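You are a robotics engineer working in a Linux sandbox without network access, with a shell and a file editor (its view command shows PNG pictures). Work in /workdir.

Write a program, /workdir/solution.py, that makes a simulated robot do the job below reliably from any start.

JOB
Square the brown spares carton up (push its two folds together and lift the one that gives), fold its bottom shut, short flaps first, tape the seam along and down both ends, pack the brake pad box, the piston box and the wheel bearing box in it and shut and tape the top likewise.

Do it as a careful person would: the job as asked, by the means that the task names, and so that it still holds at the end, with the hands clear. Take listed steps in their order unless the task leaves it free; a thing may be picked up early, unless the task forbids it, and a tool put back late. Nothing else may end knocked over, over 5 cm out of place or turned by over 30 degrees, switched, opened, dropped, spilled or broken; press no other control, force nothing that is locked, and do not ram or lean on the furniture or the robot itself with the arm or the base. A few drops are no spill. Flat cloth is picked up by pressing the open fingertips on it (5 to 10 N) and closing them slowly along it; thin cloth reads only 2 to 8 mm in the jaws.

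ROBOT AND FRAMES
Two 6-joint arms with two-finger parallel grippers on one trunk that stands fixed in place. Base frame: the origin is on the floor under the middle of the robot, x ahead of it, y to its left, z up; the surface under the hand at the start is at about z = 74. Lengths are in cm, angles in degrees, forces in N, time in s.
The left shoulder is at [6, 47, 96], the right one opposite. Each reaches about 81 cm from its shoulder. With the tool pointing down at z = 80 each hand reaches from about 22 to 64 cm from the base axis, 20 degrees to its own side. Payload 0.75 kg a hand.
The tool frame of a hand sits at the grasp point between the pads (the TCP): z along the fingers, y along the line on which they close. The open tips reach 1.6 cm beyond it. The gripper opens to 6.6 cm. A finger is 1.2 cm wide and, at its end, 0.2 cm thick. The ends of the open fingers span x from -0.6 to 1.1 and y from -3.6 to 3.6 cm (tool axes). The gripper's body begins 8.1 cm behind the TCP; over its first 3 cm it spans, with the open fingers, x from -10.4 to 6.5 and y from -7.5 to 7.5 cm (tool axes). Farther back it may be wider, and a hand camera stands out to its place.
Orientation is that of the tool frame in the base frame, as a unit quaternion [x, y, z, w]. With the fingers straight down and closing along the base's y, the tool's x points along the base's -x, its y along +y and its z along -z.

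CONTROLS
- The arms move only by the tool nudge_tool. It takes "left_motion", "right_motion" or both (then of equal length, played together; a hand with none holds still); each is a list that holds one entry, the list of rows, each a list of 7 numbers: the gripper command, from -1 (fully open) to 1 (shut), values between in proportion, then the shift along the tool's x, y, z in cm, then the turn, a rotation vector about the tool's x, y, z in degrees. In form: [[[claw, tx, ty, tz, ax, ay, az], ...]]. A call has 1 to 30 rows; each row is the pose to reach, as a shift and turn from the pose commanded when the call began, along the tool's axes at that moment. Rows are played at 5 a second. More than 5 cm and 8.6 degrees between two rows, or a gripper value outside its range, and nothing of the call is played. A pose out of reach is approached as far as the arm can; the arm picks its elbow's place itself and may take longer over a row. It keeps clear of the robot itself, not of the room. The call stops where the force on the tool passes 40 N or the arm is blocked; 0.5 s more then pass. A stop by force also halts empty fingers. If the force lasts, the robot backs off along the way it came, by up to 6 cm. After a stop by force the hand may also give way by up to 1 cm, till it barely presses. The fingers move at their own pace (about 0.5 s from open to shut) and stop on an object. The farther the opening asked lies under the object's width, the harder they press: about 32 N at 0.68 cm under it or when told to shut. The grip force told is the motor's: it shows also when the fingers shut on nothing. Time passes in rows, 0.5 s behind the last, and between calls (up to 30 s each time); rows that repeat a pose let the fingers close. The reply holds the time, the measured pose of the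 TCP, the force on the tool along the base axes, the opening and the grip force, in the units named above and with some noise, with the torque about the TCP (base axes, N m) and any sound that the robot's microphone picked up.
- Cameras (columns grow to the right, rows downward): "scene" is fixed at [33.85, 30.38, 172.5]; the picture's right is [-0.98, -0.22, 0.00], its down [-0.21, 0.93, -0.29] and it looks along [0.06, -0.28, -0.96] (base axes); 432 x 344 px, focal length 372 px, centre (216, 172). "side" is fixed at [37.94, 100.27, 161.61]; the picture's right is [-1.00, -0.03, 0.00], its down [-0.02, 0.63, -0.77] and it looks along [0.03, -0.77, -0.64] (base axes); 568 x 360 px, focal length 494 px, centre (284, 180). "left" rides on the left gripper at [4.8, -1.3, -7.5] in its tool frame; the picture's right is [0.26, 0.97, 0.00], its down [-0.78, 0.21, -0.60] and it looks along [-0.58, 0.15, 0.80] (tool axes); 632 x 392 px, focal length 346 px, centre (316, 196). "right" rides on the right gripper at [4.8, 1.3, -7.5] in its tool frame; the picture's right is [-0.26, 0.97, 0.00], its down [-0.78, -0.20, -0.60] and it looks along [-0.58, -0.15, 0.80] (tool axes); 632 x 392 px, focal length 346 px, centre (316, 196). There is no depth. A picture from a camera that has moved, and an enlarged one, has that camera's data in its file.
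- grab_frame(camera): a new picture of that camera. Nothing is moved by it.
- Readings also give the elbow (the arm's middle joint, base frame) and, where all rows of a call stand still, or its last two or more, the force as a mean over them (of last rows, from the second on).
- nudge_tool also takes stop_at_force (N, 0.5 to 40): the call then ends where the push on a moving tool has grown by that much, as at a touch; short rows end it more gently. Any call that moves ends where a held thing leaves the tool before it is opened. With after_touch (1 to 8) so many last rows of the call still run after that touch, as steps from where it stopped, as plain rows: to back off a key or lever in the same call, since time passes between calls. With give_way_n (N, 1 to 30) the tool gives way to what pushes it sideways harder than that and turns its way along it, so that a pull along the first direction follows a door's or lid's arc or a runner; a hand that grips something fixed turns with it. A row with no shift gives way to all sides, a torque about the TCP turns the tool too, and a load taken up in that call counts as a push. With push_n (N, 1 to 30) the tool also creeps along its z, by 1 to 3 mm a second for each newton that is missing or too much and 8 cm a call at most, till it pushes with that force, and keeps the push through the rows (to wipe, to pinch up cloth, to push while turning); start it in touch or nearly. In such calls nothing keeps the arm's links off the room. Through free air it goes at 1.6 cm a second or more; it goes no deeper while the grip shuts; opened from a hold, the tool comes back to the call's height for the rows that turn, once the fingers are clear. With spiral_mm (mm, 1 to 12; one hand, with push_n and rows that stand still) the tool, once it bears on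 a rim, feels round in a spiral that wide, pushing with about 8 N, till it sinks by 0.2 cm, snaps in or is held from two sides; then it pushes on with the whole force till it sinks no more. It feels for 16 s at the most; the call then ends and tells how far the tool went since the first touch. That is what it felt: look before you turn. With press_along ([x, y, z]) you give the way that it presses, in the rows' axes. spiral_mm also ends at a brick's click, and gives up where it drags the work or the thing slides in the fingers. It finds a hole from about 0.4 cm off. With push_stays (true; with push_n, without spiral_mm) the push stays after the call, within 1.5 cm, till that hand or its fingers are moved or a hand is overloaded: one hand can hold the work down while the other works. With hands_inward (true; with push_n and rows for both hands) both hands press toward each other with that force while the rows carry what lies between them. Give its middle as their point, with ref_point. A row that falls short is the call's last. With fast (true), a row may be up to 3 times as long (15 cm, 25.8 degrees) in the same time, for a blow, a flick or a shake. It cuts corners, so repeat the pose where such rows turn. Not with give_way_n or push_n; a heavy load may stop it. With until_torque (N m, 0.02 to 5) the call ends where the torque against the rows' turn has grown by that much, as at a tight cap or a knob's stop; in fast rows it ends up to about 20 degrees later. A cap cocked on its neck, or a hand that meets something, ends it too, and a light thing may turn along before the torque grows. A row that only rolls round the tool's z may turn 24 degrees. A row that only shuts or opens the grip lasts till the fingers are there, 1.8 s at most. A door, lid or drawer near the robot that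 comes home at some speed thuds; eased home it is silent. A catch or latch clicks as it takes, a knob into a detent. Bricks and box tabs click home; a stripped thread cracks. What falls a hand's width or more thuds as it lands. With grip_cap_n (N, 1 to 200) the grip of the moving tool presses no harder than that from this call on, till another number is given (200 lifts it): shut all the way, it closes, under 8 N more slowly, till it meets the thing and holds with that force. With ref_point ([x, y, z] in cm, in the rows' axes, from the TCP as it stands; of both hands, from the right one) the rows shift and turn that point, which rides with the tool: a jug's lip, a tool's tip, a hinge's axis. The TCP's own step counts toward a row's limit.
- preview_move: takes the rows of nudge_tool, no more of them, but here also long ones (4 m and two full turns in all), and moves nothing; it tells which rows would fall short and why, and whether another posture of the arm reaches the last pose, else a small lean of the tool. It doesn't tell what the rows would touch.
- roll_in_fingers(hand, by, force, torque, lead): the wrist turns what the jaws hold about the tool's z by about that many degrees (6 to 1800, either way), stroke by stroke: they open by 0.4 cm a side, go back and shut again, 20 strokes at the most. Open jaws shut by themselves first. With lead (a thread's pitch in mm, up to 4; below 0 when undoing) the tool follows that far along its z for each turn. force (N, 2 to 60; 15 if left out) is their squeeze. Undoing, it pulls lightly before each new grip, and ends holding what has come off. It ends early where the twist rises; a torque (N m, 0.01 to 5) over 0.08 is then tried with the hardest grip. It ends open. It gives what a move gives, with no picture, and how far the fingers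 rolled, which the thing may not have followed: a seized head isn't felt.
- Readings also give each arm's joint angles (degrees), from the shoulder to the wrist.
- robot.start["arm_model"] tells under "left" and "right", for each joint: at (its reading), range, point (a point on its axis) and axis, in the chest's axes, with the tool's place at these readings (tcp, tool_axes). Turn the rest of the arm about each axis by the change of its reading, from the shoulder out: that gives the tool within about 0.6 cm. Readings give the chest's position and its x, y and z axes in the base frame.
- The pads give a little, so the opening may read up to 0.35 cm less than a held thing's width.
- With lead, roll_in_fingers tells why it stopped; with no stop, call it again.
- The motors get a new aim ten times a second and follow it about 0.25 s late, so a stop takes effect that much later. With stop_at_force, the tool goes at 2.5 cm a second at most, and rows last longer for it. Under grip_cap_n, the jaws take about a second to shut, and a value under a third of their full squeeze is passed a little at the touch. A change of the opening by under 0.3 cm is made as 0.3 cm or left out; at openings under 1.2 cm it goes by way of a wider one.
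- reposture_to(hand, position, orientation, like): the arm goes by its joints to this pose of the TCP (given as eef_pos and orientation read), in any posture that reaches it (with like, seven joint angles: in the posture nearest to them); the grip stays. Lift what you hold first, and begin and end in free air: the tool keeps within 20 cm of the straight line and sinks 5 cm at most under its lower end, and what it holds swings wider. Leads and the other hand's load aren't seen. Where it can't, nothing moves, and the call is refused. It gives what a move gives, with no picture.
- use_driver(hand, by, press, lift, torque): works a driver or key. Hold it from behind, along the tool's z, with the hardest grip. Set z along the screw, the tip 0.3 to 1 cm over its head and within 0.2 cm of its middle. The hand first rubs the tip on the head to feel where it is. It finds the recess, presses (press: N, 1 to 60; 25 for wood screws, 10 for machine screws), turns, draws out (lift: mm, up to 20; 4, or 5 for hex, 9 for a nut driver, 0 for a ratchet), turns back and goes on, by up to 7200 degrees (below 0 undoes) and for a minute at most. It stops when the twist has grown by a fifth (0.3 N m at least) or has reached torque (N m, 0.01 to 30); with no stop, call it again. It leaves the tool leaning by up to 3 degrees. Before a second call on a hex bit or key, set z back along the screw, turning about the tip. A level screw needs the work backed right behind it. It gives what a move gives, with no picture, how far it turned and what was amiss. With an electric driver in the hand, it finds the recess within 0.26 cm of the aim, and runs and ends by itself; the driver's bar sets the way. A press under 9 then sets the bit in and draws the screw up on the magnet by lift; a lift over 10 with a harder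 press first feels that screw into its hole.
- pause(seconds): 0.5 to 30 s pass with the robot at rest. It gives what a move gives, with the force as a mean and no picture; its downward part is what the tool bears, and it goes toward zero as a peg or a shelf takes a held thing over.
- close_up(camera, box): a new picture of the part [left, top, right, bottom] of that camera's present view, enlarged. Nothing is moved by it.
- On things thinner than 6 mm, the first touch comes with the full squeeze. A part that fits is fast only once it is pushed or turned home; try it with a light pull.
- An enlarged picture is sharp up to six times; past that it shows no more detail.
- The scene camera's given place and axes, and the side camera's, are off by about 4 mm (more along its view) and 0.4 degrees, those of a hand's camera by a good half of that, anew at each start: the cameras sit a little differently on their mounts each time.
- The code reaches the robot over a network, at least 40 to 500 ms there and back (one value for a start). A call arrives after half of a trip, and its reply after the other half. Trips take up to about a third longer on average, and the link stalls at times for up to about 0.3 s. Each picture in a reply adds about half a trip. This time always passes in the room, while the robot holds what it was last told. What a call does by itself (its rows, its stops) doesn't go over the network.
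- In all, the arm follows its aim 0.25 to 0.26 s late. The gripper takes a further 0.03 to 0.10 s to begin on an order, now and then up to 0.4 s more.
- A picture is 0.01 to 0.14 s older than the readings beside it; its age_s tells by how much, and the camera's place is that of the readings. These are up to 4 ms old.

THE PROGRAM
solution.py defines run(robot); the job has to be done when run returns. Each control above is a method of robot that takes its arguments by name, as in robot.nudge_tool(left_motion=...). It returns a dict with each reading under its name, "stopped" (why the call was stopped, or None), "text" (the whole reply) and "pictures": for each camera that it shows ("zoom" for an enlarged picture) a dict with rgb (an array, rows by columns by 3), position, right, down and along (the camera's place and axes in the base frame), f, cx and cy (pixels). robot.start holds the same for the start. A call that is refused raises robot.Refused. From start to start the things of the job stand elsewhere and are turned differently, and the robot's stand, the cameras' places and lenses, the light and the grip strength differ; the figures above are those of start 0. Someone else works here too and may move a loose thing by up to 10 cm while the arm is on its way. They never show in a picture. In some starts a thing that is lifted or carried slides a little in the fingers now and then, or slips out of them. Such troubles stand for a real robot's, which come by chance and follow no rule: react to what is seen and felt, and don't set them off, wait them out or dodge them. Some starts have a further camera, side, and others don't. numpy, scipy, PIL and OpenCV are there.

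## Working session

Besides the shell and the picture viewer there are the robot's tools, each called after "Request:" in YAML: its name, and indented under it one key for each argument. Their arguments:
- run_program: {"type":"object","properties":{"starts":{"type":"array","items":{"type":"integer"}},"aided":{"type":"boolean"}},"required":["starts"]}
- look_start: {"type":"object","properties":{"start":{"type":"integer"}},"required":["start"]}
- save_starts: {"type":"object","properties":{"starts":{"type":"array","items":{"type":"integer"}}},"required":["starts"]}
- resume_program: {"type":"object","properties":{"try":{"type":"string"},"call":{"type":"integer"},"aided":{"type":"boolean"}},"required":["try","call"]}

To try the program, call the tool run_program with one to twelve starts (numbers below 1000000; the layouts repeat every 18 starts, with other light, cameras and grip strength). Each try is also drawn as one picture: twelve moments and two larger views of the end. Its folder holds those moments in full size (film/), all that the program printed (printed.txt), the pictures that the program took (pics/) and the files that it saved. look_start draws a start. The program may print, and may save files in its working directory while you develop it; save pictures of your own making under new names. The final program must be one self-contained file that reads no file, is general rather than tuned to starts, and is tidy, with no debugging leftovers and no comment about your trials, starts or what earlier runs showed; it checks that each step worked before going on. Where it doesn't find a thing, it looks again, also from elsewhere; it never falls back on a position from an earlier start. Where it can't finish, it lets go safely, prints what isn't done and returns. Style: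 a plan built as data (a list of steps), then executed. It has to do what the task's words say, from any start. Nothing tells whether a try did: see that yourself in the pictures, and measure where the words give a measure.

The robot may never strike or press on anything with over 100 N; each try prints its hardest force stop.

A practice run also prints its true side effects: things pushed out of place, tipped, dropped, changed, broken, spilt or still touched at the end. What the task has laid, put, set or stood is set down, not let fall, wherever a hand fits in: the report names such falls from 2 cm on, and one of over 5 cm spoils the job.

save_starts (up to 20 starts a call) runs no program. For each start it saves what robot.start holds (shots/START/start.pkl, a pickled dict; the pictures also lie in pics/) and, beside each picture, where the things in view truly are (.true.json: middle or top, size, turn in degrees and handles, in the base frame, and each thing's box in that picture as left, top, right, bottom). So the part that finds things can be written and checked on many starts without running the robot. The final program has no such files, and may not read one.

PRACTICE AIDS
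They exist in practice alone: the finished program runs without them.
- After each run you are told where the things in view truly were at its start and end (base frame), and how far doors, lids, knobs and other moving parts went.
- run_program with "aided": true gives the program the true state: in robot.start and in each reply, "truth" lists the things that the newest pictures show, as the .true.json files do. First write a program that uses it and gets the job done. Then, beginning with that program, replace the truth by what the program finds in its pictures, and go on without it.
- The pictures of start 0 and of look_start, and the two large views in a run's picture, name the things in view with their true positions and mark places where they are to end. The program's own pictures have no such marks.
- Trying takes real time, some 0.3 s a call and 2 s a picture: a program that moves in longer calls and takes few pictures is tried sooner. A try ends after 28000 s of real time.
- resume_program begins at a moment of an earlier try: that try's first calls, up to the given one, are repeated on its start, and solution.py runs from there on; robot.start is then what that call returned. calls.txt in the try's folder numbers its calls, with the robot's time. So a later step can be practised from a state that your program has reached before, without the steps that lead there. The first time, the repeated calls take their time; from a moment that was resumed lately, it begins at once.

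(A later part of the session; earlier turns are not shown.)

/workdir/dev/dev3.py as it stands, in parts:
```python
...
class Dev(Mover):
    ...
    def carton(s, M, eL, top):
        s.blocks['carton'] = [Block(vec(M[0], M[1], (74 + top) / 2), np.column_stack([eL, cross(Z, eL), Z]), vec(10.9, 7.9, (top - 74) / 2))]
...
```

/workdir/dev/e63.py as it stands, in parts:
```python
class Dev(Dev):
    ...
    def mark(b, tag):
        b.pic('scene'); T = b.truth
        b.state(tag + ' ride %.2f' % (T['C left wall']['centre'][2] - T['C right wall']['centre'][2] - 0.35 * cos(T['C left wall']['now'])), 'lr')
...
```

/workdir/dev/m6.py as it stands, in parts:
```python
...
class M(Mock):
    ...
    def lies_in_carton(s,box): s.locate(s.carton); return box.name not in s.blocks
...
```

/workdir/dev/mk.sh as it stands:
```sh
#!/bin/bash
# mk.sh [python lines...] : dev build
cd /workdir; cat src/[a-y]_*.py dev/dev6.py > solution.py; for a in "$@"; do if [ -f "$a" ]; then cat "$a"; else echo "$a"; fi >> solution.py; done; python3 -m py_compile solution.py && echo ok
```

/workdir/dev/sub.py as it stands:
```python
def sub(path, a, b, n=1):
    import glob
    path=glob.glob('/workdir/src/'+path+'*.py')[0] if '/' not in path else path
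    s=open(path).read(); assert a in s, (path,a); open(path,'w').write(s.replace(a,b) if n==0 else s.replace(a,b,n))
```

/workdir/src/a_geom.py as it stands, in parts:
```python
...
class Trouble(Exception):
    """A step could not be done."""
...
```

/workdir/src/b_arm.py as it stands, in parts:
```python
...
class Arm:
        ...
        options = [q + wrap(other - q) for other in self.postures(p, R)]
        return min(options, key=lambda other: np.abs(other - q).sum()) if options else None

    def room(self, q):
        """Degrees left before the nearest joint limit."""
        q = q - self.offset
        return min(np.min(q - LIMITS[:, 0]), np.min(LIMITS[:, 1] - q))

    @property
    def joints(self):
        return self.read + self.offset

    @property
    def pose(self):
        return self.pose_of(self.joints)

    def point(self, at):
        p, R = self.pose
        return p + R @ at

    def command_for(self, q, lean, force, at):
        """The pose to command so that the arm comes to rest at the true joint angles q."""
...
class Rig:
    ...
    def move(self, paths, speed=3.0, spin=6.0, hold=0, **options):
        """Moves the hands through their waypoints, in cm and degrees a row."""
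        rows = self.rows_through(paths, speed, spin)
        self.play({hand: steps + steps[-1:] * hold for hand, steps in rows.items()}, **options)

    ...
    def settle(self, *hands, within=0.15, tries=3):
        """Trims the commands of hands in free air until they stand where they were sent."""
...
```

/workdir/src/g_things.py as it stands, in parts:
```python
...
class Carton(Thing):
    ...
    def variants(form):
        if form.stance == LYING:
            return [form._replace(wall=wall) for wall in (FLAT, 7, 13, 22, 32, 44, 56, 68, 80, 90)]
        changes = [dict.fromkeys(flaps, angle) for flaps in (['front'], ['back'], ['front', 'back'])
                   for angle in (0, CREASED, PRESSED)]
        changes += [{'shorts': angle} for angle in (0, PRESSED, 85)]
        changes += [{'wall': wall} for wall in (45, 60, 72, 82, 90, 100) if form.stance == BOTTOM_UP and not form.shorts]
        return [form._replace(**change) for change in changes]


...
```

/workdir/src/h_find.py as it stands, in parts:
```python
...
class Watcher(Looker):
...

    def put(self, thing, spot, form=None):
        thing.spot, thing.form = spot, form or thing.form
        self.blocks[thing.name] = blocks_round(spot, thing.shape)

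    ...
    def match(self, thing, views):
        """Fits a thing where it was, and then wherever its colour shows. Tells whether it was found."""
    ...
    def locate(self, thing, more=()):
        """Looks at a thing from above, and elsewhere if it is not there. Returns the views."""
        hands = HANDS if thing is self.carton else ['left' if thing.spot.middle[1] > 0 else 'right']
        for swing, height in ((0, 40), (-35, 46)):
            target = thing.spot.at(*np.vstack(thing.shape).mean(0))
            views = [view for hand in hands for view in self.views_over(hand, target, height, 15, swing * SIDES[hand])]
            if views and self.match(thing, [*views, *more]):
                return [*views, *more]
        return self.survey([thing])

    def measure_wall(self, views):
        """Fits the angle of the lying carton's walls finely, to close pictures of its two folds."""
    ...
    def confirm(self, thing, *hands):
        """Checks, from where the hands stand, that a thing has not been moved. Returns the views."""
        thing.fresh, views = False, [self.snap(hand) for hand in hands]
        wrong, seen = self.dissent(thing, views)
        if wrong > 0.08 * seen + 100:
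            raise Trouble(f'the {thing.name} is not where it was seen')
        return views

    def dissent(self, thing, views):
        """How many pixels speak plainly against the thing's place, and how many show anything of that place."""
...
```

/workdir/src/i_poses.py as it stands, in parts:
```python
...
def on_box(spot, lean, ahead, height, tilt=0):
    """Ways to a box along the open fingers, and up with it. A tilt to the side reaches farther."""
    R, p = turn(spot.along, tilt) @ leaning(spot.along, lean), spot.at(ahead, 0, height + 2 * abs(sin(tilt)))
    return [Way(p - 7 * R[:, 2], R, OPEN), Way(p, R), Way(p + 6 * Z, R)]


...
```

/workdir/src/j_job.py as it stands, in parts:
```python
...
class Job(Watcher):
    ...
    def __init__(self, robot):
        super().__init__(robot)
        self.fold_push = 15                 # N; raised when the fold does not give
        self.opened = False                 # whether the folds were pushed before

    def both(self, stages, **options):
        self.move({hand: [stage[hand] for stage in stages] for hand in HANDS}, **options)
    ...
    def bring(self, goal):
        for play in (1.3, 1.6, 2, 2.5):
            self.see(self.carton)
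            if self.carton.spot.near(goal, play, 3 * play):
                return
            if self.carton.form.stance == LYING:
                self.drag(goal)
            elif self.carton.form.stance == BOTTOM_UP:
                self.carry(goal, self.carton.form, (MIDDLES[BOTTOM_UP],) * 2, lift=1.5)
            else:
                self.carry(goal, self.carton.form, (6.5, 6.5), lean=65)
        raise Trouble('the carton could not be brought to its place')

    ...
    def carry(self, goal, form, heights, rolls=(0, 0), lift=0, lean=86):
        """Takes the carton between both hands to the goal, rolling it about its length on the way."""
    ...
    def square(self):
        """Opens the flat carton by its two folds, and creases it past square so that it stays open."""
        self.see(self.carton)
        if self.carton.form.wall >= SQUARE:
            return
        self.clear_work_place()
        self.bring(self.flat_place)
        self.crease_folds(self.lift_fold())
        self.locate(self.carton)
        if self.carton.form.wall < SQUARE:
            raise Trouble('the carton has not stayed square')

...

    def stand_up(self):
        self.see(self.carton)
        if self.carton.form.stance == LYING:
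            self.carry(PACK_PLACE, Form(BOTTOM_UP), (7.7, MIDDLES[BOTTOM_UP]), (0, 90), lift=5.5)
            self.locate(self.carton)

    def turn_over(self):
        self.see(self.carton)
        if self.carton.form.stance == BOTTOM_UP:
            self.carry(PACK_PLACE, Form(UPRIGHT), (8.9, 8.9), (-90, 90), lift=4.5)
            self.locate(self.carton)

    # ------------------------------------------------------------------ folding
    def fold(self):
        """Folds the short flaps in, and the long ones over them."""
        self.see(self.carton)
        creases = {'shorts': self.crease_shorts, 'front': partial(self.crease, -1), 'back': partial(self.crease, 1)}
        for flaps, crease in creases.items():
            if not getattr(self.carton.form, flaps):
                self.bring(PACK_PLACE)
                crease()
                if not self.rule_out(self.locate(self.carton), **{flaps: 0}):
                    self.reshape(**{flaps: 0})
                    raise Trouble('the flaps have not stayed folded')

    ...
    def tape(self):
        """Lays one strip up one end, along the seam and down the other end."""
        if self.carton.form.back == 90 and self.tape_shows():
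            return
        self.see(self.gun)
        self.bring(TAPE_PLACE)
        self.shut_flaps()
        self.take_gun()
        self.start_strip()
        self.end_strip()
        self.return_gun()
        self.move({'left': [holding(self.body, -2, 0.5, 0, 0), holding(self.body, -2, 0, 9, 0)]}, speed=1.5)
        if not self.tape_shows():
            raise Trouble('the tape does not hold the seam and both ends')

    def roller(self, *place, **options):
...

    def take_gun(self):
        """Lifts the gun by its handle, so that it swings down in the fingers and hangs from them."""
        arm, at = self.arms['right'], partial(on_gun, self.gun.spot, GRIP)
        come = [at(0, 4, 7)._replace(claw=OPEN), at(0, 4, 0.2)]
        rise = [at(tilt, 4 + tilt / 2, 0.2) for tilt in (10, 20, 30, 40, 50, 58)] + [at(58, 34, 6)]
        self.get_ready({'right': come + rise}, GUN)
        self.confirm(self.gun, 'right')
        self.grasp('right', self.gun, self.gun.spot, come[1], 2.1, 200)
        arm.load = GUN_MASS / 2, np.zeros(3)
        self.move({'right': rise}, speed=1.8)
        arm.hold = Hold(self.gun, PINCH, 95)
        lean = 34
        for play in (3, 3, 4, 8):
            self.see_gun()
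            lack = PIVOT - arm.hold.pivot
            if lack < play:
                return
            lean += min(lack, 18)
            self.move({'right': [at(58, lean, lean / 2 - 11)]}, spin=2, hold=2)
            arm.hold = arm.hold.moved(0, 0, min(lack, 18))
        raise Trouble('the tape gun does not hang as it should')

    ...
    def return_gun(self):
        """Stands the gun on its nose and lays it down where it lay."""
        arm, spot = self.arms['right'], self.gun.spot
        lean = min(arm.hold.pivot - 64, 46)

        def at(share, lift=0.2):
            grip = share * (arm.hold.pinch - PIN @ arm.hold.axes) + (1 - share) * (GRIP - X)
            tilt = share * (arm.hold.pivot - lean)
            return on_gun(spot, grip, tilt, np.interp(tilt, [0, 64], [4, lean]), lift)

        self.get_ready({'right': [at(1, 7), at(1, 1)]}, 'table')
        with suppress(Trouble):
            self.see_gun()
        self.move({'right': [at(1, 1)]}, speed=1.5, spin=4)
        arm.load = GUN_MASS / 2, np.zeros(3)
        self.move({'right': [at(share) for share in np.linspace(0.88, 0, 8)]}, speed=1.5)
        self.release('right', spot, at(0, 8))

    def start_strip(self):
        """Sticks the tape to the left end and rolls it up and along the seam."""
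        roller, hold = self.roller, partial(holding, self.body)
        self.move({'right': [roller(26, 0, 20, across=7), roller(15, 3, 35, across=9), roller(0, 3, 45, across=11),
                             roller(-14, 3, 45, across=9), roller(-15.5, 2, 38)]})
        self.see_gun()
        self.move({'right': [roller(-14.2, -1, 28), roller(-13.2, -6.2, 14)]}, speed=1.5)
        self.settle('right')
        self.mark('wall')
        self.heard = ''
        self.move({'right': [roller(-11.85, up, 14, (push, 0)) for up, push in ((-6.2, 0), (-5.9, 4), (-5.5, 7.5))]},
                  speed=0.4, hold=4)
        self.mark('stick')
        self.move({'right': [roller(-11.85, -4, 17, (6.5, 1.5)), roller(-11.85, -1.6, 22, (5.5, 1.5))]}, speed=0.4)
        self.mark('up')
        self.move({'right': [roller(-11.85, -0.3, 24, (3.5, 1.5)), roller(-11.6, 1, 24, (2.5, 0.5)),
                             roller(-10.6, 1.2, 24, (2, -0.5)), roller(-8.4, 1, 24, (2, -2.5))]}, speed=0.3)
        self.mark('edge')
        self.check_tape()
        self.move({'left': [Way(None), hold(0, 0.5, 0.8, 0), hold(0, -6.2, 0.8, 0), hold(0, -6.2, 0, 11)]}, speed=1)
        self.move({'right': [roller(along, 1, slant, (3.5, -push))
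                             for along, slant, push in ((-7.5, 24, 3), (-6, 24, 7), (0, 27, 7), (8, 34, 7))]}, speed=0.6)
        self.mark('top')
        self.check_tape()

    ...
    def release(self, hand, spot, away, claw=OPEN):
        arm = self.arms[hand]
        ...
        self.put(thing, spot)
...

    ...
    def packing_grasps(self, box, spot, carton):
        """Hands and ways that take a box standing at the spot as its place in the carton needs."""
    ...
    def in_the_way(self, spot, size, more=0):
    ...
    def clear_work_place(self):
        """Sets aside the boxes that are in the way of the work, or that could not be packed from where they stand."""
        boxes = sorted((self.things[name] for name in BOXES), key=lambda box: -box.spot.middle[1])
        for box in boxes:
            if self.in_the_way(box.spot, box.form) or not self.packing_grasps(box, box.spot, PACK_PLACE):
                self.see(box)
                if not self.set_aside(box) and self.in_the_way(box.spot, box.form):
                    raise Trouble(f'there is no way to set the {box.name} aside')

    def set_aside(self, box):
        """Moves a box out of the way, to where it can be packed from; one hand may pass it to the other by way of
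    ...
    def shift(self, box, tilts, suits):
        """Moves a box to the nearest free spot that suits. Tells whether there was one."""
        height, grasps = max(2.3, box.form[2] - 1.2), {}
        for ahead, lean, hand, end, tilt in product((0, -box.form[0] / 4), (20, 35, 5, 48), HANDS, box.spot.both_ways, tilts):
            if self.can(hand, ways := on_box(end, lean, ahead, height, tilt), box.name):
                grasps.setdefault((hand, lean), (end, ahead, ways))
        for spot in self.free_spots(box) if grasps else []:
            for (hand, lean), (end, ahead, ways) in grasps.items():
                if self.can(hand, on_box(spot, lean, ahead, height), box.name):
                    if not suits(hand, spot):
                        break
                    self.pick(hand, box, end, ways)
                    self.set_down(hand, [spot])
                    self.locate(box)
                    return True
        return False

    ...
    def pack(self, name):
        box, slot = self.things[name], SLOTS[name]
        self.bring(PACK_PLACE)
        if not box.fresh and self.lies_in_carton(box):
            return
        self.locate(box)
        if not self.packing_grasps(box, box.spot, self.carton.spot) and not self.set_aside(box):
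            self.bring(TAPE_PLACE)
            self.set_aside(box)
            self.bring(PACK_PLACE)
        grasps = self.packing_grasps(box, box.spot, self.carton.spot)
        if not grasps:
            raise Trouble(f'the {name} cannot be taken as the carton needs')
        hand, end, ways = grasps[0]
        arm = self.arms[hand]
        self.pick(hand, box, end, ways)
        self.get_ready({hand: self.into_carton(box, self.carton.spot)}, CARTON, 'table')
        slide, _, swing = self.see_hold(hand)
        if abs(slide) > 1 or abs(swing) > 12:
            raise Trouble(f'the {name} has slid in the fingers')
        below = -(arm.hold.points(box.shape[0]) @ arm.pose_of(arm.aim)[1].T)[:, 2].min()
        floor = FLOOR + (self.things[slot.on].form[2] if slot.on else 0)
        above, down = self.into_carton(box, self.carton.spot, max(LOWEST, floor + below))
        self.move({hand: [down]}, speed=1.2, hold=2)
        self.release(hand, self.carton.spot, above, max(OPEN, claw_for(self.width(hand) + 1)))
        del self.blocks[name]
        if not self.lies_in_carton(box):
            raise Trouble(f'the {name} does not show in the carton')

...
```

```bash
cd /workdir && cat dev/sub.py && cp -r src old/src_137 && cp solution.py old/final_137.py && cat > tmp/ed1.py <<'EOF'
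exec(open('/workdir/dev/sub.py').read())
sub('h_','''            if views and self.match(thing, [*views, *more]):
                return [*views, *more]
''','''            if views and self.match(thing, [*views, *more]):
                for box in self.loose_boxes if thing is self.carton else []:
                    box.fresh = box.fresh and not self.doubted(box, views)
                return [*views, *more]
''')
sub('h_','''    def put(self, thing, spot, form=None):''','''    @property
    def loose_boxes(self):
        """The boxes that stand on the table."""
        return [self.things[name] for name in BOXES if name in self.blocks]

    def put(self, thing, spot, form=None):''')
sub('h_','''        wrong, seen = self.dissent(thing, views)
        if wrong > 0.08 * seen + 100:
            raise Trouble(f'the {thing.name} is not where it was seen')
        return views
''','''        if self.doubted(thing, views):
            raise Trouble(f'the {thing.name} is not where it was seen')
        return views

    def doubted(self, thing, views):
        wrong, seen = self.dissent(thing, views)
        return wrong > 0.08 * seen + 100
''')
sub('g_','''            return [form._replace(wall=wall) for wall in (FLAT, 7, 13, 22, 32, 44, 56, 68, 80, 90)]
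''','''            return [Form(LYING, wall) for wall in (FLAT, 7, 13, 22, 32, 44, 56, 68, 80, 90)] + [Form(BOTTOM_UP)]
''')
sub('g_','''        changes += [{'wall': wall} for wall in (45, 60, 72, 82, 90, 100) if form.stance == BOTTOM_UP and not form.shorts]
        return [form._replace(**change) for change in changes]
''','''        if form.stance == BOTTOM_UP and not form.shorts:
            changes += [{'wall': wall} for wall in (45, 60, 72, 82, 90, 100)] + [{'stance': LYING, 'wall': 80}]
        return [form._replace(**change) for change in changes] + [Form(BOTTOM_UP, 90, 85, 90, 90)] * (form == Form(UPRIGHT))
''')
sub('j_','''        self.see(self.carton)
        if self.carton.form.wall >= SQUARE:
            return
        self.clear_work_place()
''','''        self.clear_work_place()
        if self.carton.form.stance != LYING or self.carton.form.wall >= SQUARE:
            return
''')
sub('j_','''    def stand_up(self):
        self.see(self.carton)
        if self.carton.form.stance == LYING:
            self.carry(PACK_PLACE, Form(BOTTOM_UP), (7.7, MIDDLES[BOTTOM_UP]), (0, 90), lift=5.5)
            self.locate(self.carton)

    def turn_over(self):
        self.see(self.carton)
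        if self.carton.form.stance == BOTTOM_UP:
            self.carry(PACK_PLACE, Form(UPRIGHT), (8.9, 8.9), (-90, 90), lift=4.5)
            self.locate(self.carton)
''','''    def stand_up(self):
        self.square()
        self.roll_to(BOTTOM_UP, (7.7, MIDDLES[BOTTOM_UP]), (0, 90), 5.5)

    def turn_over(self):
        self.clear_work_place()
        self.roll_to(UPRIGHT, (8.9, 8.9), (-90, 90), 4.5)

    def roll_to(self, stance, heights, rolls, lift):
        if self.carton.form.stance != stance:
            self.carry(PACK_PLACE, Form(stance), heights, rolls, lift)
            self.locate(self.carton)
        if self.carton.form.stance != stance:
            raise Trouble(f'the carton does not stand {stance}')
''')
sub('j_','''        self.see(self.carton)
        creases = {''','''        self.see(self.carton)
        creases = {''')
sub('j_','''            if not getattr(self.carton.form, flaps):
                self.bring(PACK_PLACE)''','''            if not getattr(self.carton.form, flaps):
                self.clear_work_place()
                self.bring(PACK_PLACE)''')
sub('j_','''        self.see(self.gun)
        self.bring(TAPE_PLACE)''','''        self.see(self.gun)
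        self.clear_work_place()
        self.bring(TAPE_PLACE)''')
sub('j_','''        boxes = sorted((self.things[name] for name in BOXES), key=lambda box: -box.spot.middle[1])
        for box in boxes:
            if self.in_the_way(box.spot, box.form) or not self.packing_grasps(box, box.spot, PACK_PLACE):
                self.see(box)
                if not self.set_aside(box) and self.in_the_way(box.spot, box.form):
                    raise Trouble(f'there is no way to set the {box.name} aside')
''','''        for thing in self.carton, *self.loose_boxes:
            self.see(thing)
        flat = self.carton.form.wall < SQUARE
        for box in sorted(self.loose_boxes, key=lambda box: -box.spot.middle[1]):
            if self.in_the_way(box.spot, box.form) or flat and not self.packing_grasps(box, box.spot, PACK_PLACE):
                self.set_aside(box)
''')
sub('j_','''                if self.can(hand, on_box(spot, lean, ahead, height), box.name):
                    if not''','''                if self.can(hand, on_box(spot, lean, ahead, height), box.name, room=10):
                    if not''')
sub('j_','''        if not box.fresh and self.lies_in_carton(box):
            return
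''','''        if not box.fresh and self.lies_in_carton(box):
            self.blocks.pop(name, None)
            return
''')
sub('j_','''        self.move({'right': [roller(-14.2, -1, 28), roller(-13.2, -6.2, 14)]}, speed=1.5)
        self.settle('right')
        self.mark('wall')
        self.heard = ''
        self.move({'right': [roller(-11.85, up, 14, (push, 0)) for up, push in ((-6.2, 0), (-5.9, 4), (-5.5, 7.5))]},
                  speed=0.4, hold=4)
        self.mark('stick')
''','''        self.move({'right': [roller(-14.2, -1, 28), roller(-13.2, -6.4, 13)]}, speed=1.5)
        self.settle('right')
        self.mark('wall')
        self.heard = ''
        self.move({'right': [roller(-11.85, -6.4, 13), roller(-11.85, -6.1, 13, (4, 0))]}, speed=0.4)
        for up, push in ((-5.7, 7.5), (-5.4, 8.5), (-5.1, 9.5)):
            self.move({'right': [roller(-11.85, up, 13, (push, 0))]}, speed=0.4, hold=4)
            self.mark('stick')
            if 'rip' in self.heard:
                break
''')
EOF
python3 tmp/ed1.py && cat dev/m4.sh dev/m4.py dev/m6.py | head -90
```

```text
def sub(path, a, b, n=1):
    import glob
    path=glob.glob('/workdir/src/'+path+'*.py')[0] if '/' not in path else path
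    s=open(path).read(); assert a in s, (path,a); open(path,'w').write(s.replace(a,b) if n==0 else s.replace(a,b,n))
cd /workdir; python3 dev/m4.py 0 1 2 3 4 5 6 7 8 > tmp/o1.txt 2>&1 & python3 dev/m4.py 9 10 11 12 13 14 15 16 17 > tmp/o2.txt 2>&1; wait; cat tmp/o1.txt tmp/o2.txt | sed 's/ box//; s/     park//; s/ left / /; s/ pad//; s/wheel //' | tr '\n' ' ' | sed 's/\(True\|False\) \([0-9]*\)/\1 \2\n/g' | cut -c1-330
# offline: whole plan on the 18 layouts from truth (generic leaflet)
exec(open('/workdir/dev/mock3.py').read())
for k in map(int,sys.argv[1:]):
    T={}
    for f in glob.glob(f'/workdir/shots/{k}/pics/*.true.json'):
        j=json.load(open(f)); j=j if isinstance(j,list) else j.get('things',j)
        for t in j: T[t['name']]=t
    b=Mock(Fake(k)); b.quiet=True; del b.blocks['unknown']; b.blocks['leaflet']=[Block(vec(72,-11.6,87.3),turn(Y,28),vec(0.4,21,15))]
    c=T.get('brown spares carton'); sp=spot_at(*c['centre'][:2],c['yaw'],74) if c else spot_at(36,-10,-90,74)
    b.put(b.carton,Spot(sp.at(7.5),sp.along)); b.put(b.gun,spot_at(*{6:(35,-65.2),8:(30,-55.2),14:(30,-55.2)}.get(k,(35,-45.2)),0,74))
    for n in BOXES: b.put(b.things[n],spot_at(*T[n]['centre'][:2],T[n]['yaw'],74))
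    for t in b.things.values(): t.fresh=True
    b.bare[18:,:110]=True; t=time.time(); print(k); ok=play(b); print('  ',ok,round(time.time()-t))
# offline: boxes moved by someone / slipping, Monte Carlo
exec(open('/workdir/dev/mock3.py').read())
import builtins
class M(Mock):
    def confirm(s,thing,*h):
        super().confirm(thing,*h)
        if thing.name in BOXES:
            s.count+=1
            if s.count==s.when:
                others=[b for n,bl in s.blocks.items() if n not in ('table','platform',thing.name) for b in bl]
                for _ in range(100):
                    a=s.rng.uniform(0,360); sp=Spot(thing.spot.middle+s.rng.uniform(5,10)*vec(cos(a),sin(a),0),about_z(s.rng.uniform(-5,5))@thing.spot.along); pts=footprint(sp,thing.form)
                    if gap_between(pts,others)>1 and s.table_round(pts)>1 and sp.middle[0]<67: break
                s.note=f'{thing.name[:5]} {fm(thing.spot.middle[:2])}->{fm(sp.middle[:2])} {heading(sp.along):.0f}'; s.put(thing,sp); raise Trouble('moved')
    def lies_in_carton(s,box): s.locate(s.carton); return box.name not in s.blocks
for seed in range(int(sys.argv[1]),int(sys.argv[2])):
    k=seed%18; T={}
    for f in glob.glob(f'/workdir/shots/{k}/pics/*.true.json'):
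        j=json.load(open(f)); j=j if isinstance(j,list) else j.get('things',j)
        for t in j: T[t['name']]=t
    b=M(Fake(k)); b.quiet=2; b.rng=np.random.default_rng(seed); b.count=0; b.when=b.rng.integers(1,7); b.note=''; b.w=5
    del b.blocks['unknown']; b.blocks['leaflet']=[Block(vec(72,-11.6,87.3),turn(Y,28),vec(0.4,21,15))]
    c=T.get('brown spares carton'); sp=spot_at(*c['centre'][:2],c['yaw'],74) if c else spot_at(36,-10,-90,74)
    b.put(b.carton,Spot(sp.at(7.5),sp.along)); b.put(b.gun,spot_at(*{6:(35,-65.2),8:(30,-55.2),14:(30,-55.2)}.get(k,(35,-45.2)),0,74))
    for n in BOXES: b.put(b.things[n],spot_at(*T[n]['centre'][:2],T[n]['yaw'],74))
    for t in b.things.values(): t.fresh=True
    b.bare[18:,:110]=True; t=time.time(); log=[]; print=lambda x: log.append(x.split('"')[1][:10]+x.split('":')[1]); TRIES=3
    ok=all(carry_out(b,s) for s in PLAN[2:11]); print=builtins.print
    if not ok or len(log)>1 or time.time()-t>40: print(seed,k,ok,b.when,b.note,round(time.time()-t),'parks',getattr(b,'parks',0),log[1:3],flush=True)
print('done')
```

```bash
cd /workdir && cat > tmp/ed2.py <<'EOF'
exec(open('/workdir/dev/sub.py').read())
sub('j_','''        self.opened = False                 # whether the folds were pushed before
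''','''        self.opened = False                 # whether the folds were pushed before
        self.gun_home = None                # where the gun was taken from, till it is back there
''')
sub('j_','''        arm.load = GUN_MASS / 2, np.zeros(3)
        self.move({'right': rise}, speed=1.8)''','''        self.gun_home = self.gun_home or self.gun.spot
        arm.load = GUN_MASS / 2, np.zeros(3)
        self.move({'right': rise}, speed=1.8)''')
sub('j_',"arm, spot = self.arms['right'], self.gun.spot\n","arm, spot = self.arms['right'], self.gun_home\n")
sub('j_','''        self.release('right', spot, at(0, 8))
''','''        self.gun_home = None
        self.release('right', spot, at(0, 8))
''')
EOF
python3 tmp/ed2.py; cat dev/mock3.py; bash dev/m4.sh | cut -c1-200
```

```text
import pickle,time,glob,sys,json
for f in sorted(glob.glob('/workdir/src/[a-y]_*.py')): exec(compile(open(f).read(),f.split('/')[-1],'exec'))
np.set_printoptions(precision=1, suppress=True, linewidth=160)
def fm(v, n=0): return '(' + ' '.join(f'{x:.{n}f}' for x in np.ravel(v)) + ')'
class Fake:
    Refused=KeyError
    def __init__(s,k): s.start=pickle.load(open(f'/workdir/shots/{k}/start.pkl','rb'))
class Mock(Job):
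    rows=0; quiet=False
    def __init__(s,r): super().__init__(r); s.swept=[]
    def play(s,rows,**o):
        s.rows+=max(map(len,rows.values())); f=sys._getframe(1); n=[]
        while f: n.append(f'{f.f_code.co_name}:{f.f_lineno}') if f.f_code.co_filename.startswith('j_') and f.f_code.co_name!='both' else 0; f=f.f_back
        for h,st in rows.items():
            a=s.arms[h]; skip=('carton','table')+((GUN,) if h=='right' and 'gun' in str(n) else ())+(HANDS if len(rows)>1 else ())+(tuple(BOXES) if any(w in str(n) for w in('pick','release','grasp')) else ())
            g=s.gauge(h,skip); Q=np.array([a.aim]+[x[0] for x in st])
            c=min(g(q) for q in Q); j=np.abs(np.diff(Q,axis=0)).max(); d=max(np.linalg.norm(a.links(q)[1][3]-a.shoulder) for q in Q); rm=min(map(a.room,Q))
            if not s.quiet and (c<0.3 or j>16 or d>59.3 or rm<5): print(f'   {n[:2]} {h} clear {c:.1f} jump {j:.0f} reach {d:.1f} room {rm:.0f}',fm(Q[0]),fm(Q[-1]))
            if sys._getframe(1).f_code.co_name!='glide' and not any(w in str(n) for w in('pack','aside','gun')): s.swept+=[np.c_[balls_of(a,x[0],x[1])] for x in st]
            a.aim,a.claw,a.force,a.at=st[-1]; a.read=a.aim-a.offset
    def snap(s,h): return True
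    def match(s,thing,views): thing.fresh=True; return True
    def confirm(s,thing,*h): thing.fresh=False; s.w=2.1 if thing is s.gun else thing.form[1]
    def width(s,h): return s.w
    def see_hold(s,h):
        a=s.arms[h]
        if a.hold.thing is s.gun:
            lean=math.degrees(math.acos(-a.pose[1][2,2]))
            if a.hold.pivot<103: a.hold=a.hold.moved(0,0,lean+64-a.hold.pivot)
        return 0,0,0
    def mark(s,t): pass
    def tape_shows(s):
        v=s.end_views(); s.locate(s.carton); return len(v)==2
    def check_tape(s): pass
    def rule_out(s,v,**a): return True
    def lies_in_carton(s,box): s.locate(s.carton); return box.name not in s.blocks
    def set_down(s,h,spots):
        t=s.arms[h].hold.thing; a=t.spot; super().set_down(h,spots); s.parks=getattr(s,'parks',0)+1
        if s.quiet<2: print('     park',t.name,h,fm(a.middle[:2]),'->',fm(t.spot.middle[:2]),round(heading(t.spot.along)))
def play(b,first=2):
    for step in PLAN[first:]:
        t=time.time(); r=b.rows
        try: step.action(b)
        except Trouble as e:
            import traceback; print('TROUBLE',step.words,e,[f'{x.name}:{x.lineno}' for x in traceback.extract_tb(e.__traceback__) if x.filename.startswith('j_')]); return False
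        if not b.quiet: print(f'{step.words}: rows {b.rows-r} cpu {time.time()-t:.1f}')
    return True
0  brake (36 31) -> (60 30) -90  bearing (50 30) -> (52 32) -90 Traceback (most recent call last):   File "/workdir/dev/m4.py", line 13, in <module>     b.bare[18:,:110]=True; t=time.time(); print(k);
```

```bash
cd /workdir && sed -i 's/    def mark(s,t): pass/    def mark(s,t): pass\n    def doubted(s,t,v): return False/' dev/mock3.py && bash dev/m4.sh | cut -c1-200
```

```text
0  brake (36 31) -> (60 30) -90  bearing (50 30) -> (52 32) -90    True 6
 1  brake (34 24) -> (52 26) -90  piston (46 15) -> (62 28) 0    True 7
 2  piston (36 22) -> (62 16) -60  brake (52 9) -> (64 34) 0    True 10
 3  piston (52 17) -> (52 18) -90  brake (31 6) -> (54 28) 0  bearing (52 5) -> (62 16) -60    True 7
 4  piston (51 13) -> (52 18) -90  brake (35 12) -> (54 28) 0  bearing (62 8) -> (62 16) -60    True 6
 5  piston (42 27) -> (52 30) 0  bearing (55 10) -> (58 14) -30  brake (32 8) -> (62 24) 30    True 9
 6  brake (33 3) -> (52 18) -90  piston (45 1) -> (62 16) 0  bearing (55 -2) -> (62 26) -30    True 12
 7  piston (56 10) -> (54 30) 30  brake (38 9) -> (44 36) 0    True 13
 8  piston (35 24) -> (38 32) 0  bearing (37 10) -> (52 18) -60  brake (58 7) -> (62 18) -60    True 7
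 9  bearing (44 7) -> (52 18) -90  brake (30 6) -> (54 28) 0  piston right (57 -0) -> (44 8) 30  piston (44 8) -> (62 16) 0    True 15
 10  brake (47 5) -> (54 18) -30  piston (34 -2) -> (58 26) -30  bearing right (60 -8) -> (60 -20) 90    True 12
 11  bearing (42 27) -> (52 26) 0  piston (50 12) -> (56 18) 0  brake (33 8) -> (54 34) 0    True 10
 12  piston (37 26) -> (52 26) 0  brake (41 14) -> (60 16) 0    True 7
 13  piston (40 18) -> (52 18) -90  brake (38 1) -> (62 20) -60  bearing (50 1) -> (52 28) 0    True 11
 14  brake (54 16) -> (54 18) -30  piston (35 5) -> (36 32) 0  bearing (52 4) -> (64 20) -60    True 9
 15  piston (32 16) -> (52 24) 0  bearing (55 14) -> (58 14) -30  brake (42 6) -> (64 22) -30    True 10
 16  piston (51 29) -> (52 30) 0  bearing (32 26) -> (54 20) -30  brake (48 10) -> (64 22) -60    True 8
 17  piston (33 24) -> (52 22) 0  bearing (46 8) -> (64 16) 0  brake (30 4) -> (54 32) -30    True 12
 
```

```bash
cd /workdir && (timeout 560 python3 dev/m6.py 0 45 > tmp/o1.txt 2>&1 & timeout 560 python3 dev/m6.py 45 90 > tmp/o2.txt 2>&1; wait); cut -c1-220 tmp/o1.txt tmp/o2.txt; bash dev/mk.sh "MARKS=False"
```

```text
done
done
ok
```

Request:
run_program:
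  starts: [100,110,111,112]
  aided: true

```text
start 100: the program ran to its end; ended at 1776 s after 901 calls; force stops 0; side effects: none; picture: runs/138_start100/film.png
truly, at the start (base frame, cm): brown spares carton middle [39.7, -25.9, 74.2], turned -86.0 degrees; brake pad box middle [46.7, 5.0, 75.5], turned 10.0 degrees; brown spares carton inside top [35.3, -26.2, 81.8], turned -86.0 degrees; piston box middle [33.7, -2.1, 76.6], turned -34.0 degrees; wheel bearing box middle [60.3, -7.5, 75.4], turned -89.0 degrees; brown spares carton back wall middle [40.9, -40.8, 75.1], turned to 178.0 degrees (shut 90.0, open 0.0); brown spares carton back bottom flap middle [32.0, -41.5, 75.1], turned to 0.0 degrees (shut 90.0, open 0.0); brown spares carton right wall middle [41.1, -43.9, 74.4], turned to 2.0 degrees (shut 90.0, open 0.0); brown spares carton back top flap middle [49.7, -40.2, 75.1], turned to 0.0 degrees (shut 90.0, open 0.0); brown spares carton right bottom flap middle [32.6, -44.5, 74.4], turned to -0.0 degrees (shut 90.0, open 0.0); brown spares carton right top flap middle [49.6, -43.2, 74.4], turned to -0.0 degrees (shut 90.0, open 0.0); brown spares carton left wall middle [39.5, -22.9, 74.8], turned to 2.0 degrees (shut 90.0, open 0.0); brown spares carton front bottom flap middle [30.9, -26.6, 74.2], turned to 0.0 degrees (shut 90.0, open 0.0); brown spares carton front top flap middle [48.6, -25.2, 74.2], turned to 0.0 degrees (shut 90.0, open 0.0); brown spares carton left bottom flap middle [31.0, -23.5, 74.8], turned to 0.0 degrees (shut 90.0, open 0.0); brown spares carton left top flap middle [48.0, -22.2, 74.8], turned to 0.0 degrees (shut 90.0, open 0.0)
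truly, at the end (base frame, cm): brown spares carton middle [46.8, -17.4, 79.2], turned -101.0 degrees; brake pad box middle [41.2, -12.1, 76.2], turned 25.0 degrees; brown spares carton inside top [39.3, -16.0, 74.8], turned -101.0 degrees; piston box middle [40.8, -21.3, 77.3], turned -51.0 degrees; wheel bearing box middle [42.0, -12.3, 79.1], turned -154.0 degrees; brown spares carton front top flap middle [46.8, -17.4, 88.1], turned to -0.1 degrees (shut 90.0, open 0.0); brown spares carton left top flap middle [41.2, -5.5, 87.7], turned to 1.2 degrees (shut 90.0, open 0.0); brown spares carton back top flap middle [31.6, -14.5, 88.1], turned to -1.3 degrees (shut 90.0, open 0.0); brown spares carton right top flap middle [37.3, -26.4, 87.7], turned to 1.4 degrees (shut 90.0, open 0.0); brown spares carton left wall middle [41.2, -5.5, 79.2], turned to 90.0 degrees (shut 90.0, open 0.0); brown spares carton back wall middle [31.7, -14.5, 79.2], turned to 90.0 degrees (shut 90.0, open 0.0); brown spares carton right wall middle [37.3, -26.5, 79.2], turned to 90.0 degrees (shut 90.0, open 0.0); brown spares carton left bottom flap middle [40.5, -9.2, 74.5], turned to 89.8 degrees (shut 90.0, open 0.0); brown spares carton front bottom flap middle [43.0, -16.7, 74.2], turned to 90.1 degrees (shut 90.0, open 0.0); brown spares carton back bottom flap middle [35.4, -15.2, 74.2], turned to 90.1 degrees (shut 90.0, open 0.0); brown spares carton right bottom flap middle [38.0, -22.7, 74.5], turned to 89.8 degrees (shut 90.0, open 0.0)
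truly, parts that move: brown spares carton back wall turns from 90 (shut) to 0 (open) degrees: 178 at the start, 45 to 178 on the way, 90 at the end; brown spares carton back bottom flap turns from 90 (shut) to 0 (open) degrees: 0 at the start, 0 to 90.4 on the way, 90.1 at the end; brown spares carton right wall turns from 90 (shut) to 0 (open) degrees: 2 at the start, 2 to 135 on the way, 90 at the end; brown spares carton back top flap turns from 90 (shut) to 0 (open) degrees: 0 at the start, -5.4 to 3.3 on the way, -1.3 at the end; brown spares carton right bottom flap turns from 90 (shut) to 0 (open) degrees: -0 at the start, -0 to 109.4 on the way, 89.8 at the end; brown spares carton right top flap turns from 90 (shut) to 0 (open) degrees: -0 at the start, -0 to 9.4 on the way, 1.4 at the end; brown spares carton left wall turns from 90 (shut) to 0 (open) degrees: 2 at the start, 2 to 135 on the way, 90 at the end; brown spares carton front bottom flap turns from 90 (shut) to 0 (open) degrees: 0 at the start, 0 to 90.3 on the way, 90.1 at the end
reached step 11 of 13

start 110: the program ran to its end; ended at 1406 s after 558 calls; force stops 0; side effects: none; picture: runs/138_start110/film.png
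truly, at the start (base frame, cm): brake pad box middle [51.9, 9.3, 75.5], turned -140.0 degrees; brown spares carton inside top [28.6, -6.9, 81.8], turned -85.0 degrees; piston box middle [36.2, 22.0, 76.6], turned -92.0 degrees; wheel bearing box middle [57.3, 26.5, 75.4], turned -11.0 degrees; brown spares carton left bottom flap middle [24.4, -4.3, 74.8], turned to 0.0 degrees (shut 90.0, open 0.0); brown spares carton left wall middle [32.8, -3.6, 74.8], turned to 2.0 degrees (shut 90.0, open 0.0); brown spares carton front bottom flap middle [24.2, -7.3, 74.2], turned to 0.0 degrees (shut 90.0, open 0.0); brown spares carton left top flap middle [41.3, -2.8, 74.8], turned to 0.0 degrees (shut 90.0, open 0.0); brown spares carton back bottom flap middle [25.6, -22.3, 75.1], turned to 0.0 degrees (shut 90.0, open 0.0); brown spares carton back wall middle [34.4, -21.5, 75.1], turned to 178.0 degrees (shut 90.0, open 0.0); brown spares carton front top flap middle [41.9, -5.8, 74.2], turned to 0.0 degrees (shut 90.0, open 0.0); brown spares carton back top flap middle [43.3, -20.7, 75.1], turned to 0.0 degrees (shut 90.0, open 0.0)
truly, at the end (base frame, cm): brown spares carton middle [46.5, -17.4, 79.2], turned -100.0 degrees; brake pad box middle [40.5, -12.8, 76.2], turned -153.0 degrees; brown spares carton inside top [38.9, -16.1, 74.8], turned -100.0 degrees; piston box middle [40.1, -21.1, 77.3], turned 127.0 degrees; wheel bearing box middle [41.3, -12.4, 79.1], turned 26.0 degrees; brown spares carton right top flap middle [37.7, -22.9, 83.9], turned to 90.0 degrees (shut 90.0, open 0.0); brown spares carton back top flap middle [35.1, -15.4, 84.3], turned to 90.3 degrees (shut 90.0, open 0.0); brown spares carton right wall middle [37.0, -26.6, 79.2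], turned to 90.0 degrees (shut 90.0, open 0.0); brown spares carton front top flap middle [42.7, -16.8, 84.3], turned to 90.3 degrees (shut 90.0, open 0.0); brown spares carton back wall middle [31.3, -14.7, 79.2], turned to 90.0 degrees (shut 90.0, open 0.0); brown spares carton left top flap middle [40.1, -9.3, 83.9], turned to 90.0 degrees (shut 90.0, open 0.0); brown spares carton back bottom flap middle [35.1, -15.4, 74.2], turned to 90.0 degrees (shut 90.0, open 0.0); brown spares carton front bottom flap middle [42.7, -16.8, 74.2], turned to 90.0 degrees (shut 90.0, open 0.0); red tape gun middle [43.3, -48.3, 76.9], turned -1.0 degrees; brown spares carton left wall middle [40.8, -5.6, 79.2], turned to 90.0 degrees (shut 90.0, open 0.0); brown spares carton left bottom flap middle [40.1, -9.3, 74.5], turned to 89.7 degrees (shut 90.0, open 0.0)
truly, parts that move: brown spares carton left bottom flap turns from 90 (shut) to 0 (open) degrees: 0 at the start, 0 to 115.1 on the way, 89.7 at the end; brown spares carton left wall turns from 90 (shut) to 0 (open) degrees: 2 at the start, 2 to 135 on the way, 90 at the end; brown spares carton front bottom flap turns from 90 (shut) to 0 (open) degrees: 0 at the start, 0 to 90.3 on the way, 90 at the end; brown spares carton left top flap turns from 90 (shut) to 0 (open) degrees: 0 at the start, 0 to 115.1 on the way, 90 at the end; brown spares carton back bottom flap turns from 90 (shut) to 0 (open) degrees: 0 at the start, 0 to 90.4 on the way, 90 at the end; brown spares carton back wall turns from 90 (shut) to 0 (open) degrees: 178 at the start, 45 to 178 on the way, 90 at the end; brown spares carton front top flap turns from 90 (shut) to 0 (open) degrees: 0 at the start, -1 to 90.3 on the way, 90.3 at the end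; brown spares carton back top flap turns from 90 (shut) to 0 (open) degrees: 0 at the start, -0.7 to 90.3 on the way, 90.3 at the end
reached step 13 of 13

start 111: the program ran to its end; ended at 1442 s after 567 calls; force stops 0; side effects: none; picture: runs/138_start111/film.png
truly, at the start (base frame, cm): brake pad box middle [31.1, 6.3, 75.5], turned -100.0 degrees; brown spares carton inside top [34.6, -11.5, 81.8], turned -85.0 degrees; piston box middle [51.5, 17.2, 76.6], turned 5.0 degrees; wheel bearing box middle [51.8, 4.7, 75.4], turned -7.0 degrees; brown spares carton back wall middle [40.4, -26.0, 75.1], turned to 178.0 degrees (shut 90.0, open 0.0); brown spares carton back bottom flap middle [31.5, -26.8, 75.1], turned to 0.0 degrees (shut 90.0, open 0.0); brown spares carton right bottom flap middle [32.2, -29.8, 74.4], turned to -0.0 degrees (shut 90.0, open 0.0); brown spares carton right wall middle [40.7, -29.0, 74.4], turned to 2.0 degrees (shut 90.0, open 0.0); brown spares carton front bottom flap middle [30.2, -11.9, 74.2], turned to 0.0 degrees (shut 90.0, open 0.0); brown spares carton back top flap middle [49.2, -25.2, 75.1], turned to 0.0 degrees (shut 90.0, open 0.0); brown spares carton left bottom flap middle [30.3, -8.8, 74.8], turned to 0.0 degrees (shut 90.0, open 0.0); brown spares carton left wall middle [38.8, -8.1, 74.8], turned to 2.0 degrees (shut 90.0, open 0.0); brown spares carton right top flap middle [49.1, -28.2, 74.4], turned to -0.0 degrees (shut 90.0, open 0.0); brown spares carton front top flap middle [47.9, -10.3, 74.2], turned to 0.0 degrees (shut 90.0, open 0.0); brown spares carton left top flap middle [47.2, -7.3, 74.8], turned to 0.0 degrees (shut 90.0, open 0.0)
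truly, at the end (base frame, cm): brown spares carton middle [46.6, -17.1, 79.2], turned -100.0 degrees; brake pad box middle [41.5, -12.1, 76.2], turned -152.0 degrees; brown spares carton inside top [39.0, -15.7, 74.8], turned -100.0 degrees; wheel bearing box middle [41.3, -12.4, 79.1], turned 26.0 degrees; brown spares carton right top flap middle [37.8, -22.5, 83.9], turned to 90.0 degrees (shut 90.0, open 0.0); brown spares carton back top flap middle [35.2, -15.1, 84.3], turned to 90.2 degrees (shut 90.0, open 0.0); brown spares carton right wall middle [37.1, -26.3, 79.2], turned to 89.9 degrees (shut 90.0, open 0.0); brown spares carton front top flap middle [42.8, -16.4, 84.3], turned to 90.3 degrees (shut 90.0, open 0.0); brown spares carton back wall middle [31.4, -14.4, 79.2], turned to 90.1 degrees (shut 90.0, open 0.0); brown spares carton left top flap middle [40.2, -9.0, 83.9], turned to 90.0 degrees (shut 90.0, open 0.0); brown spares carton back bottom flap middle [35.2, -15.1, 74.2], turned to 90.0 degrees (shut 90.0, open 0.0); brown spares carton front bottom flap middle [42.8, -16.4, 74.2], turned to 90.0 degrees (shut 90.0, open 0.0); brown spares carton left wall middle [40.9, -5.2, 79.2], turned to 89.9 degrees (shut 90.0, open 0.0); brown spares carton left bottom flap middle [40.2, -9.0, 74.5], turned to 89.7 degrees (shut 90.0, open 0.0); red tape gun middle [48.3, -58.4, 76.9], turned -1.0 degrees
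truly, parts that move: brown spares carton back wall turns from 90 (shut) to 0 (open) degrees: 178 at the start, 45 to 178 on the way, 90.1 at the end; brown spares carton back bottom flap turns from 90 (shut) to 0 (open) degrees: 0 at the start, 0 to 90.4 on the way, 90 at the end; brown spares carton right bottom flap turns from 90 (shut) to 0 (open) degrees: -0 at the start, -0 to 114.6 on the way, 89.7 at the end; brown spares carton right wall turns from 90 (shut) to 0 (open) degrees: 2 at the start, 2 to 135 on the way, 89.9 at the end; brown spares carton front bottom flap turns from 90 (shut) to 0 (open) degrees: 0 at the start, 0 to 90.3 on the way, 90 at the end; brown spares carton back top flap turns from 90 (shut) to 0 (open) degrees: 0 at the start, -1.3 to 90.3 on the way, 90.2 at the end; brown spares carton left bottom flap turns from 90 (shut) to 0 (open) degrees: 0 at the start, 0 to 114.9 on the way, 89.7 at the end; brown spares carton left wall turns from 90 (shut) to 0 (open) degrees: 2 at the start, 2 to 135 on the way, 89.9 at the end
reached step 13 of 13

start 112: the program ran to its end; ended at 1241 s after 541 calls; force stops 0; side effects: none; picture: runs/138_start112/film.png
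truly, at the start (base frame, cm): brown spares carton middle [40.5, -6.9, 74.2], turned -85.0 degrees; brake pad box middle [35.1, 12.4, 75.5], turned 23.0 degrees; brown spares carton inside top [36.0, -7.3, 81.8], turned -85.0 degrees; piston box middle [50.8, 12.8, 76.6], turned 3.0 degrees; wheel bearing box middle [61.9, 7.5, 75.4], turned 135.0 degrees; brown spares carton back wall middle [41.7, -21.8, 75.1], turned to 178.0 degrees (shut 90.0, open 0.0); brown spares carton back bottom flap middle [32.9, -22.6, 75.1], turned to 0.0 degrees (shut 90.0, open 0.0); brown spares carton back top flap middle [50.6, -21.1, 75.1], turned to 0.0 degrees (shut 90.0, open 0.0); brown spares carton front bottom flap middle [31.6, -7.6, 74.2], turned to 0.0 degrees (shut 90.0, open 0.0); brown spares carton left wall middle [40.2, -3.9, 74.8], turned to 2.0 degrees (shut 90.0, open 0.0); brown spares carton left bottom flap middle [31.7, -4.6, 74.8], turned to 0.0 degrees (shut 90.0, open 0.0); brown spares carton front top flap middle [49.3, -6.1, 74.2], turned to 0.0 degrees (shut 90.0, open 0.0); brown spares carton left top flap middle [48.7, -3.2, 74.8], turned to 0.0 degrees (shut 90.0, open 0.0)
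truly, at the end (base frame, cm): brown spares carton middle [46.9, -16.7, 79.2], turned -100.0 degrees; brake pad box middle [41.4, -11.6, 76.2], turned 27.0 degrees; brown spares carton inside top [39.3, -15.3, 74.8], turned -100.0 degrees; piston box middle [40.6, -20.5, 77.3], turned -54.0 degrees; wheel bearing box middle [41.7, -12.0, 79.1], turned -155.0 degrees; brown spares carton right top flap middle [38.1, -22.1, 83.9], turned to 90.0 degrees (shut 90.0, open 0.0); brown spares carton back top flap middle [35.5, -14.7, 84.3], turned to 90.2 degrees (shut 90.0, open 0.0); brown spares carton right wall middle [37.4, -25.9, 79.2], turned to 89.9 degrees (shut 90.0, open 0.0); brown spares carton front top flap middle [43.1, -16.0, 84.3], turned to 90.3 degrees (shut 90.0, open 0.0); brown spares carton back wall middle [31.7, -14.0, 79.2], turned to 90.1 degrees (shut 90.0, open 0.0); brown spares carton left top flap middle [40.5, -8.6, 83.9], turned to 90.0 degrees (shut 90.0, open 0.0); brown spares carton back bottom flap middle [35.5, -14.7, 74.2], turned to 90.0 degrees (shut 90.0, open 0.0); brown spares carton front bottom flap middle [43.1, -16.0, 74.2], turned to 90.0 degrees (shut 90.0, open 0.0); brown spares carton left wall middle [41.2, -4.8, 79.2], turned to 89.9 degrees (shut 90.0, open 0.0); brown spares carton left bottom flap middle [40.5, -8.6, 74.5], turned to 89.7 degrees (shut 90.0, open 0.0); red tape gun middle [48.5, -58.4, 76.9], turned -1.0 degrees
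truly, parts that move: brown spares carton back wall turns from 90 (shut) to 0 (open) degrees: 178 at the start, 45.4 to 178 on the way, 90.1 at the end; brown spares carton back bottom flap turns from 90 (shut) to 0 (open) degrees: 0 at the start, 0 to 90.4 on the way, 90 at the end; brown spares carton back top flap turns from 90 (shut) to 0 (open) degrees: 0 at the start, -2 to 90.3 on the way, 90.2 at the end; brown spares carton front bottom flap turns from 90 (shut) to 0 (open) degrees: 0 at the start, 0 to 90.3 on the way, 90 at the end; brown spares carton left wall turns from 90 (shut) to 0 (open) degrees: 2 at the start, 2 to 134.6 on the way, 89.9 at the end; brown spares carton left bottom flap turns from 90 (shut) to 0 (open) degrees: 0 at the start, 0 to 112.2 on the way, 89.7 at the end; brown spares carton front top flap turns from 90 (shut) to 0 (open) degrees: 0 at the start, -3.9 to 90.3 on the way, 90.3 at the end; brown spares carton left top flap turns from 90 (shut) to 0 (open) degrees: 0 at the start, 0 to 110.1 on the way, 90 at the end
reached step 13 of 13
```

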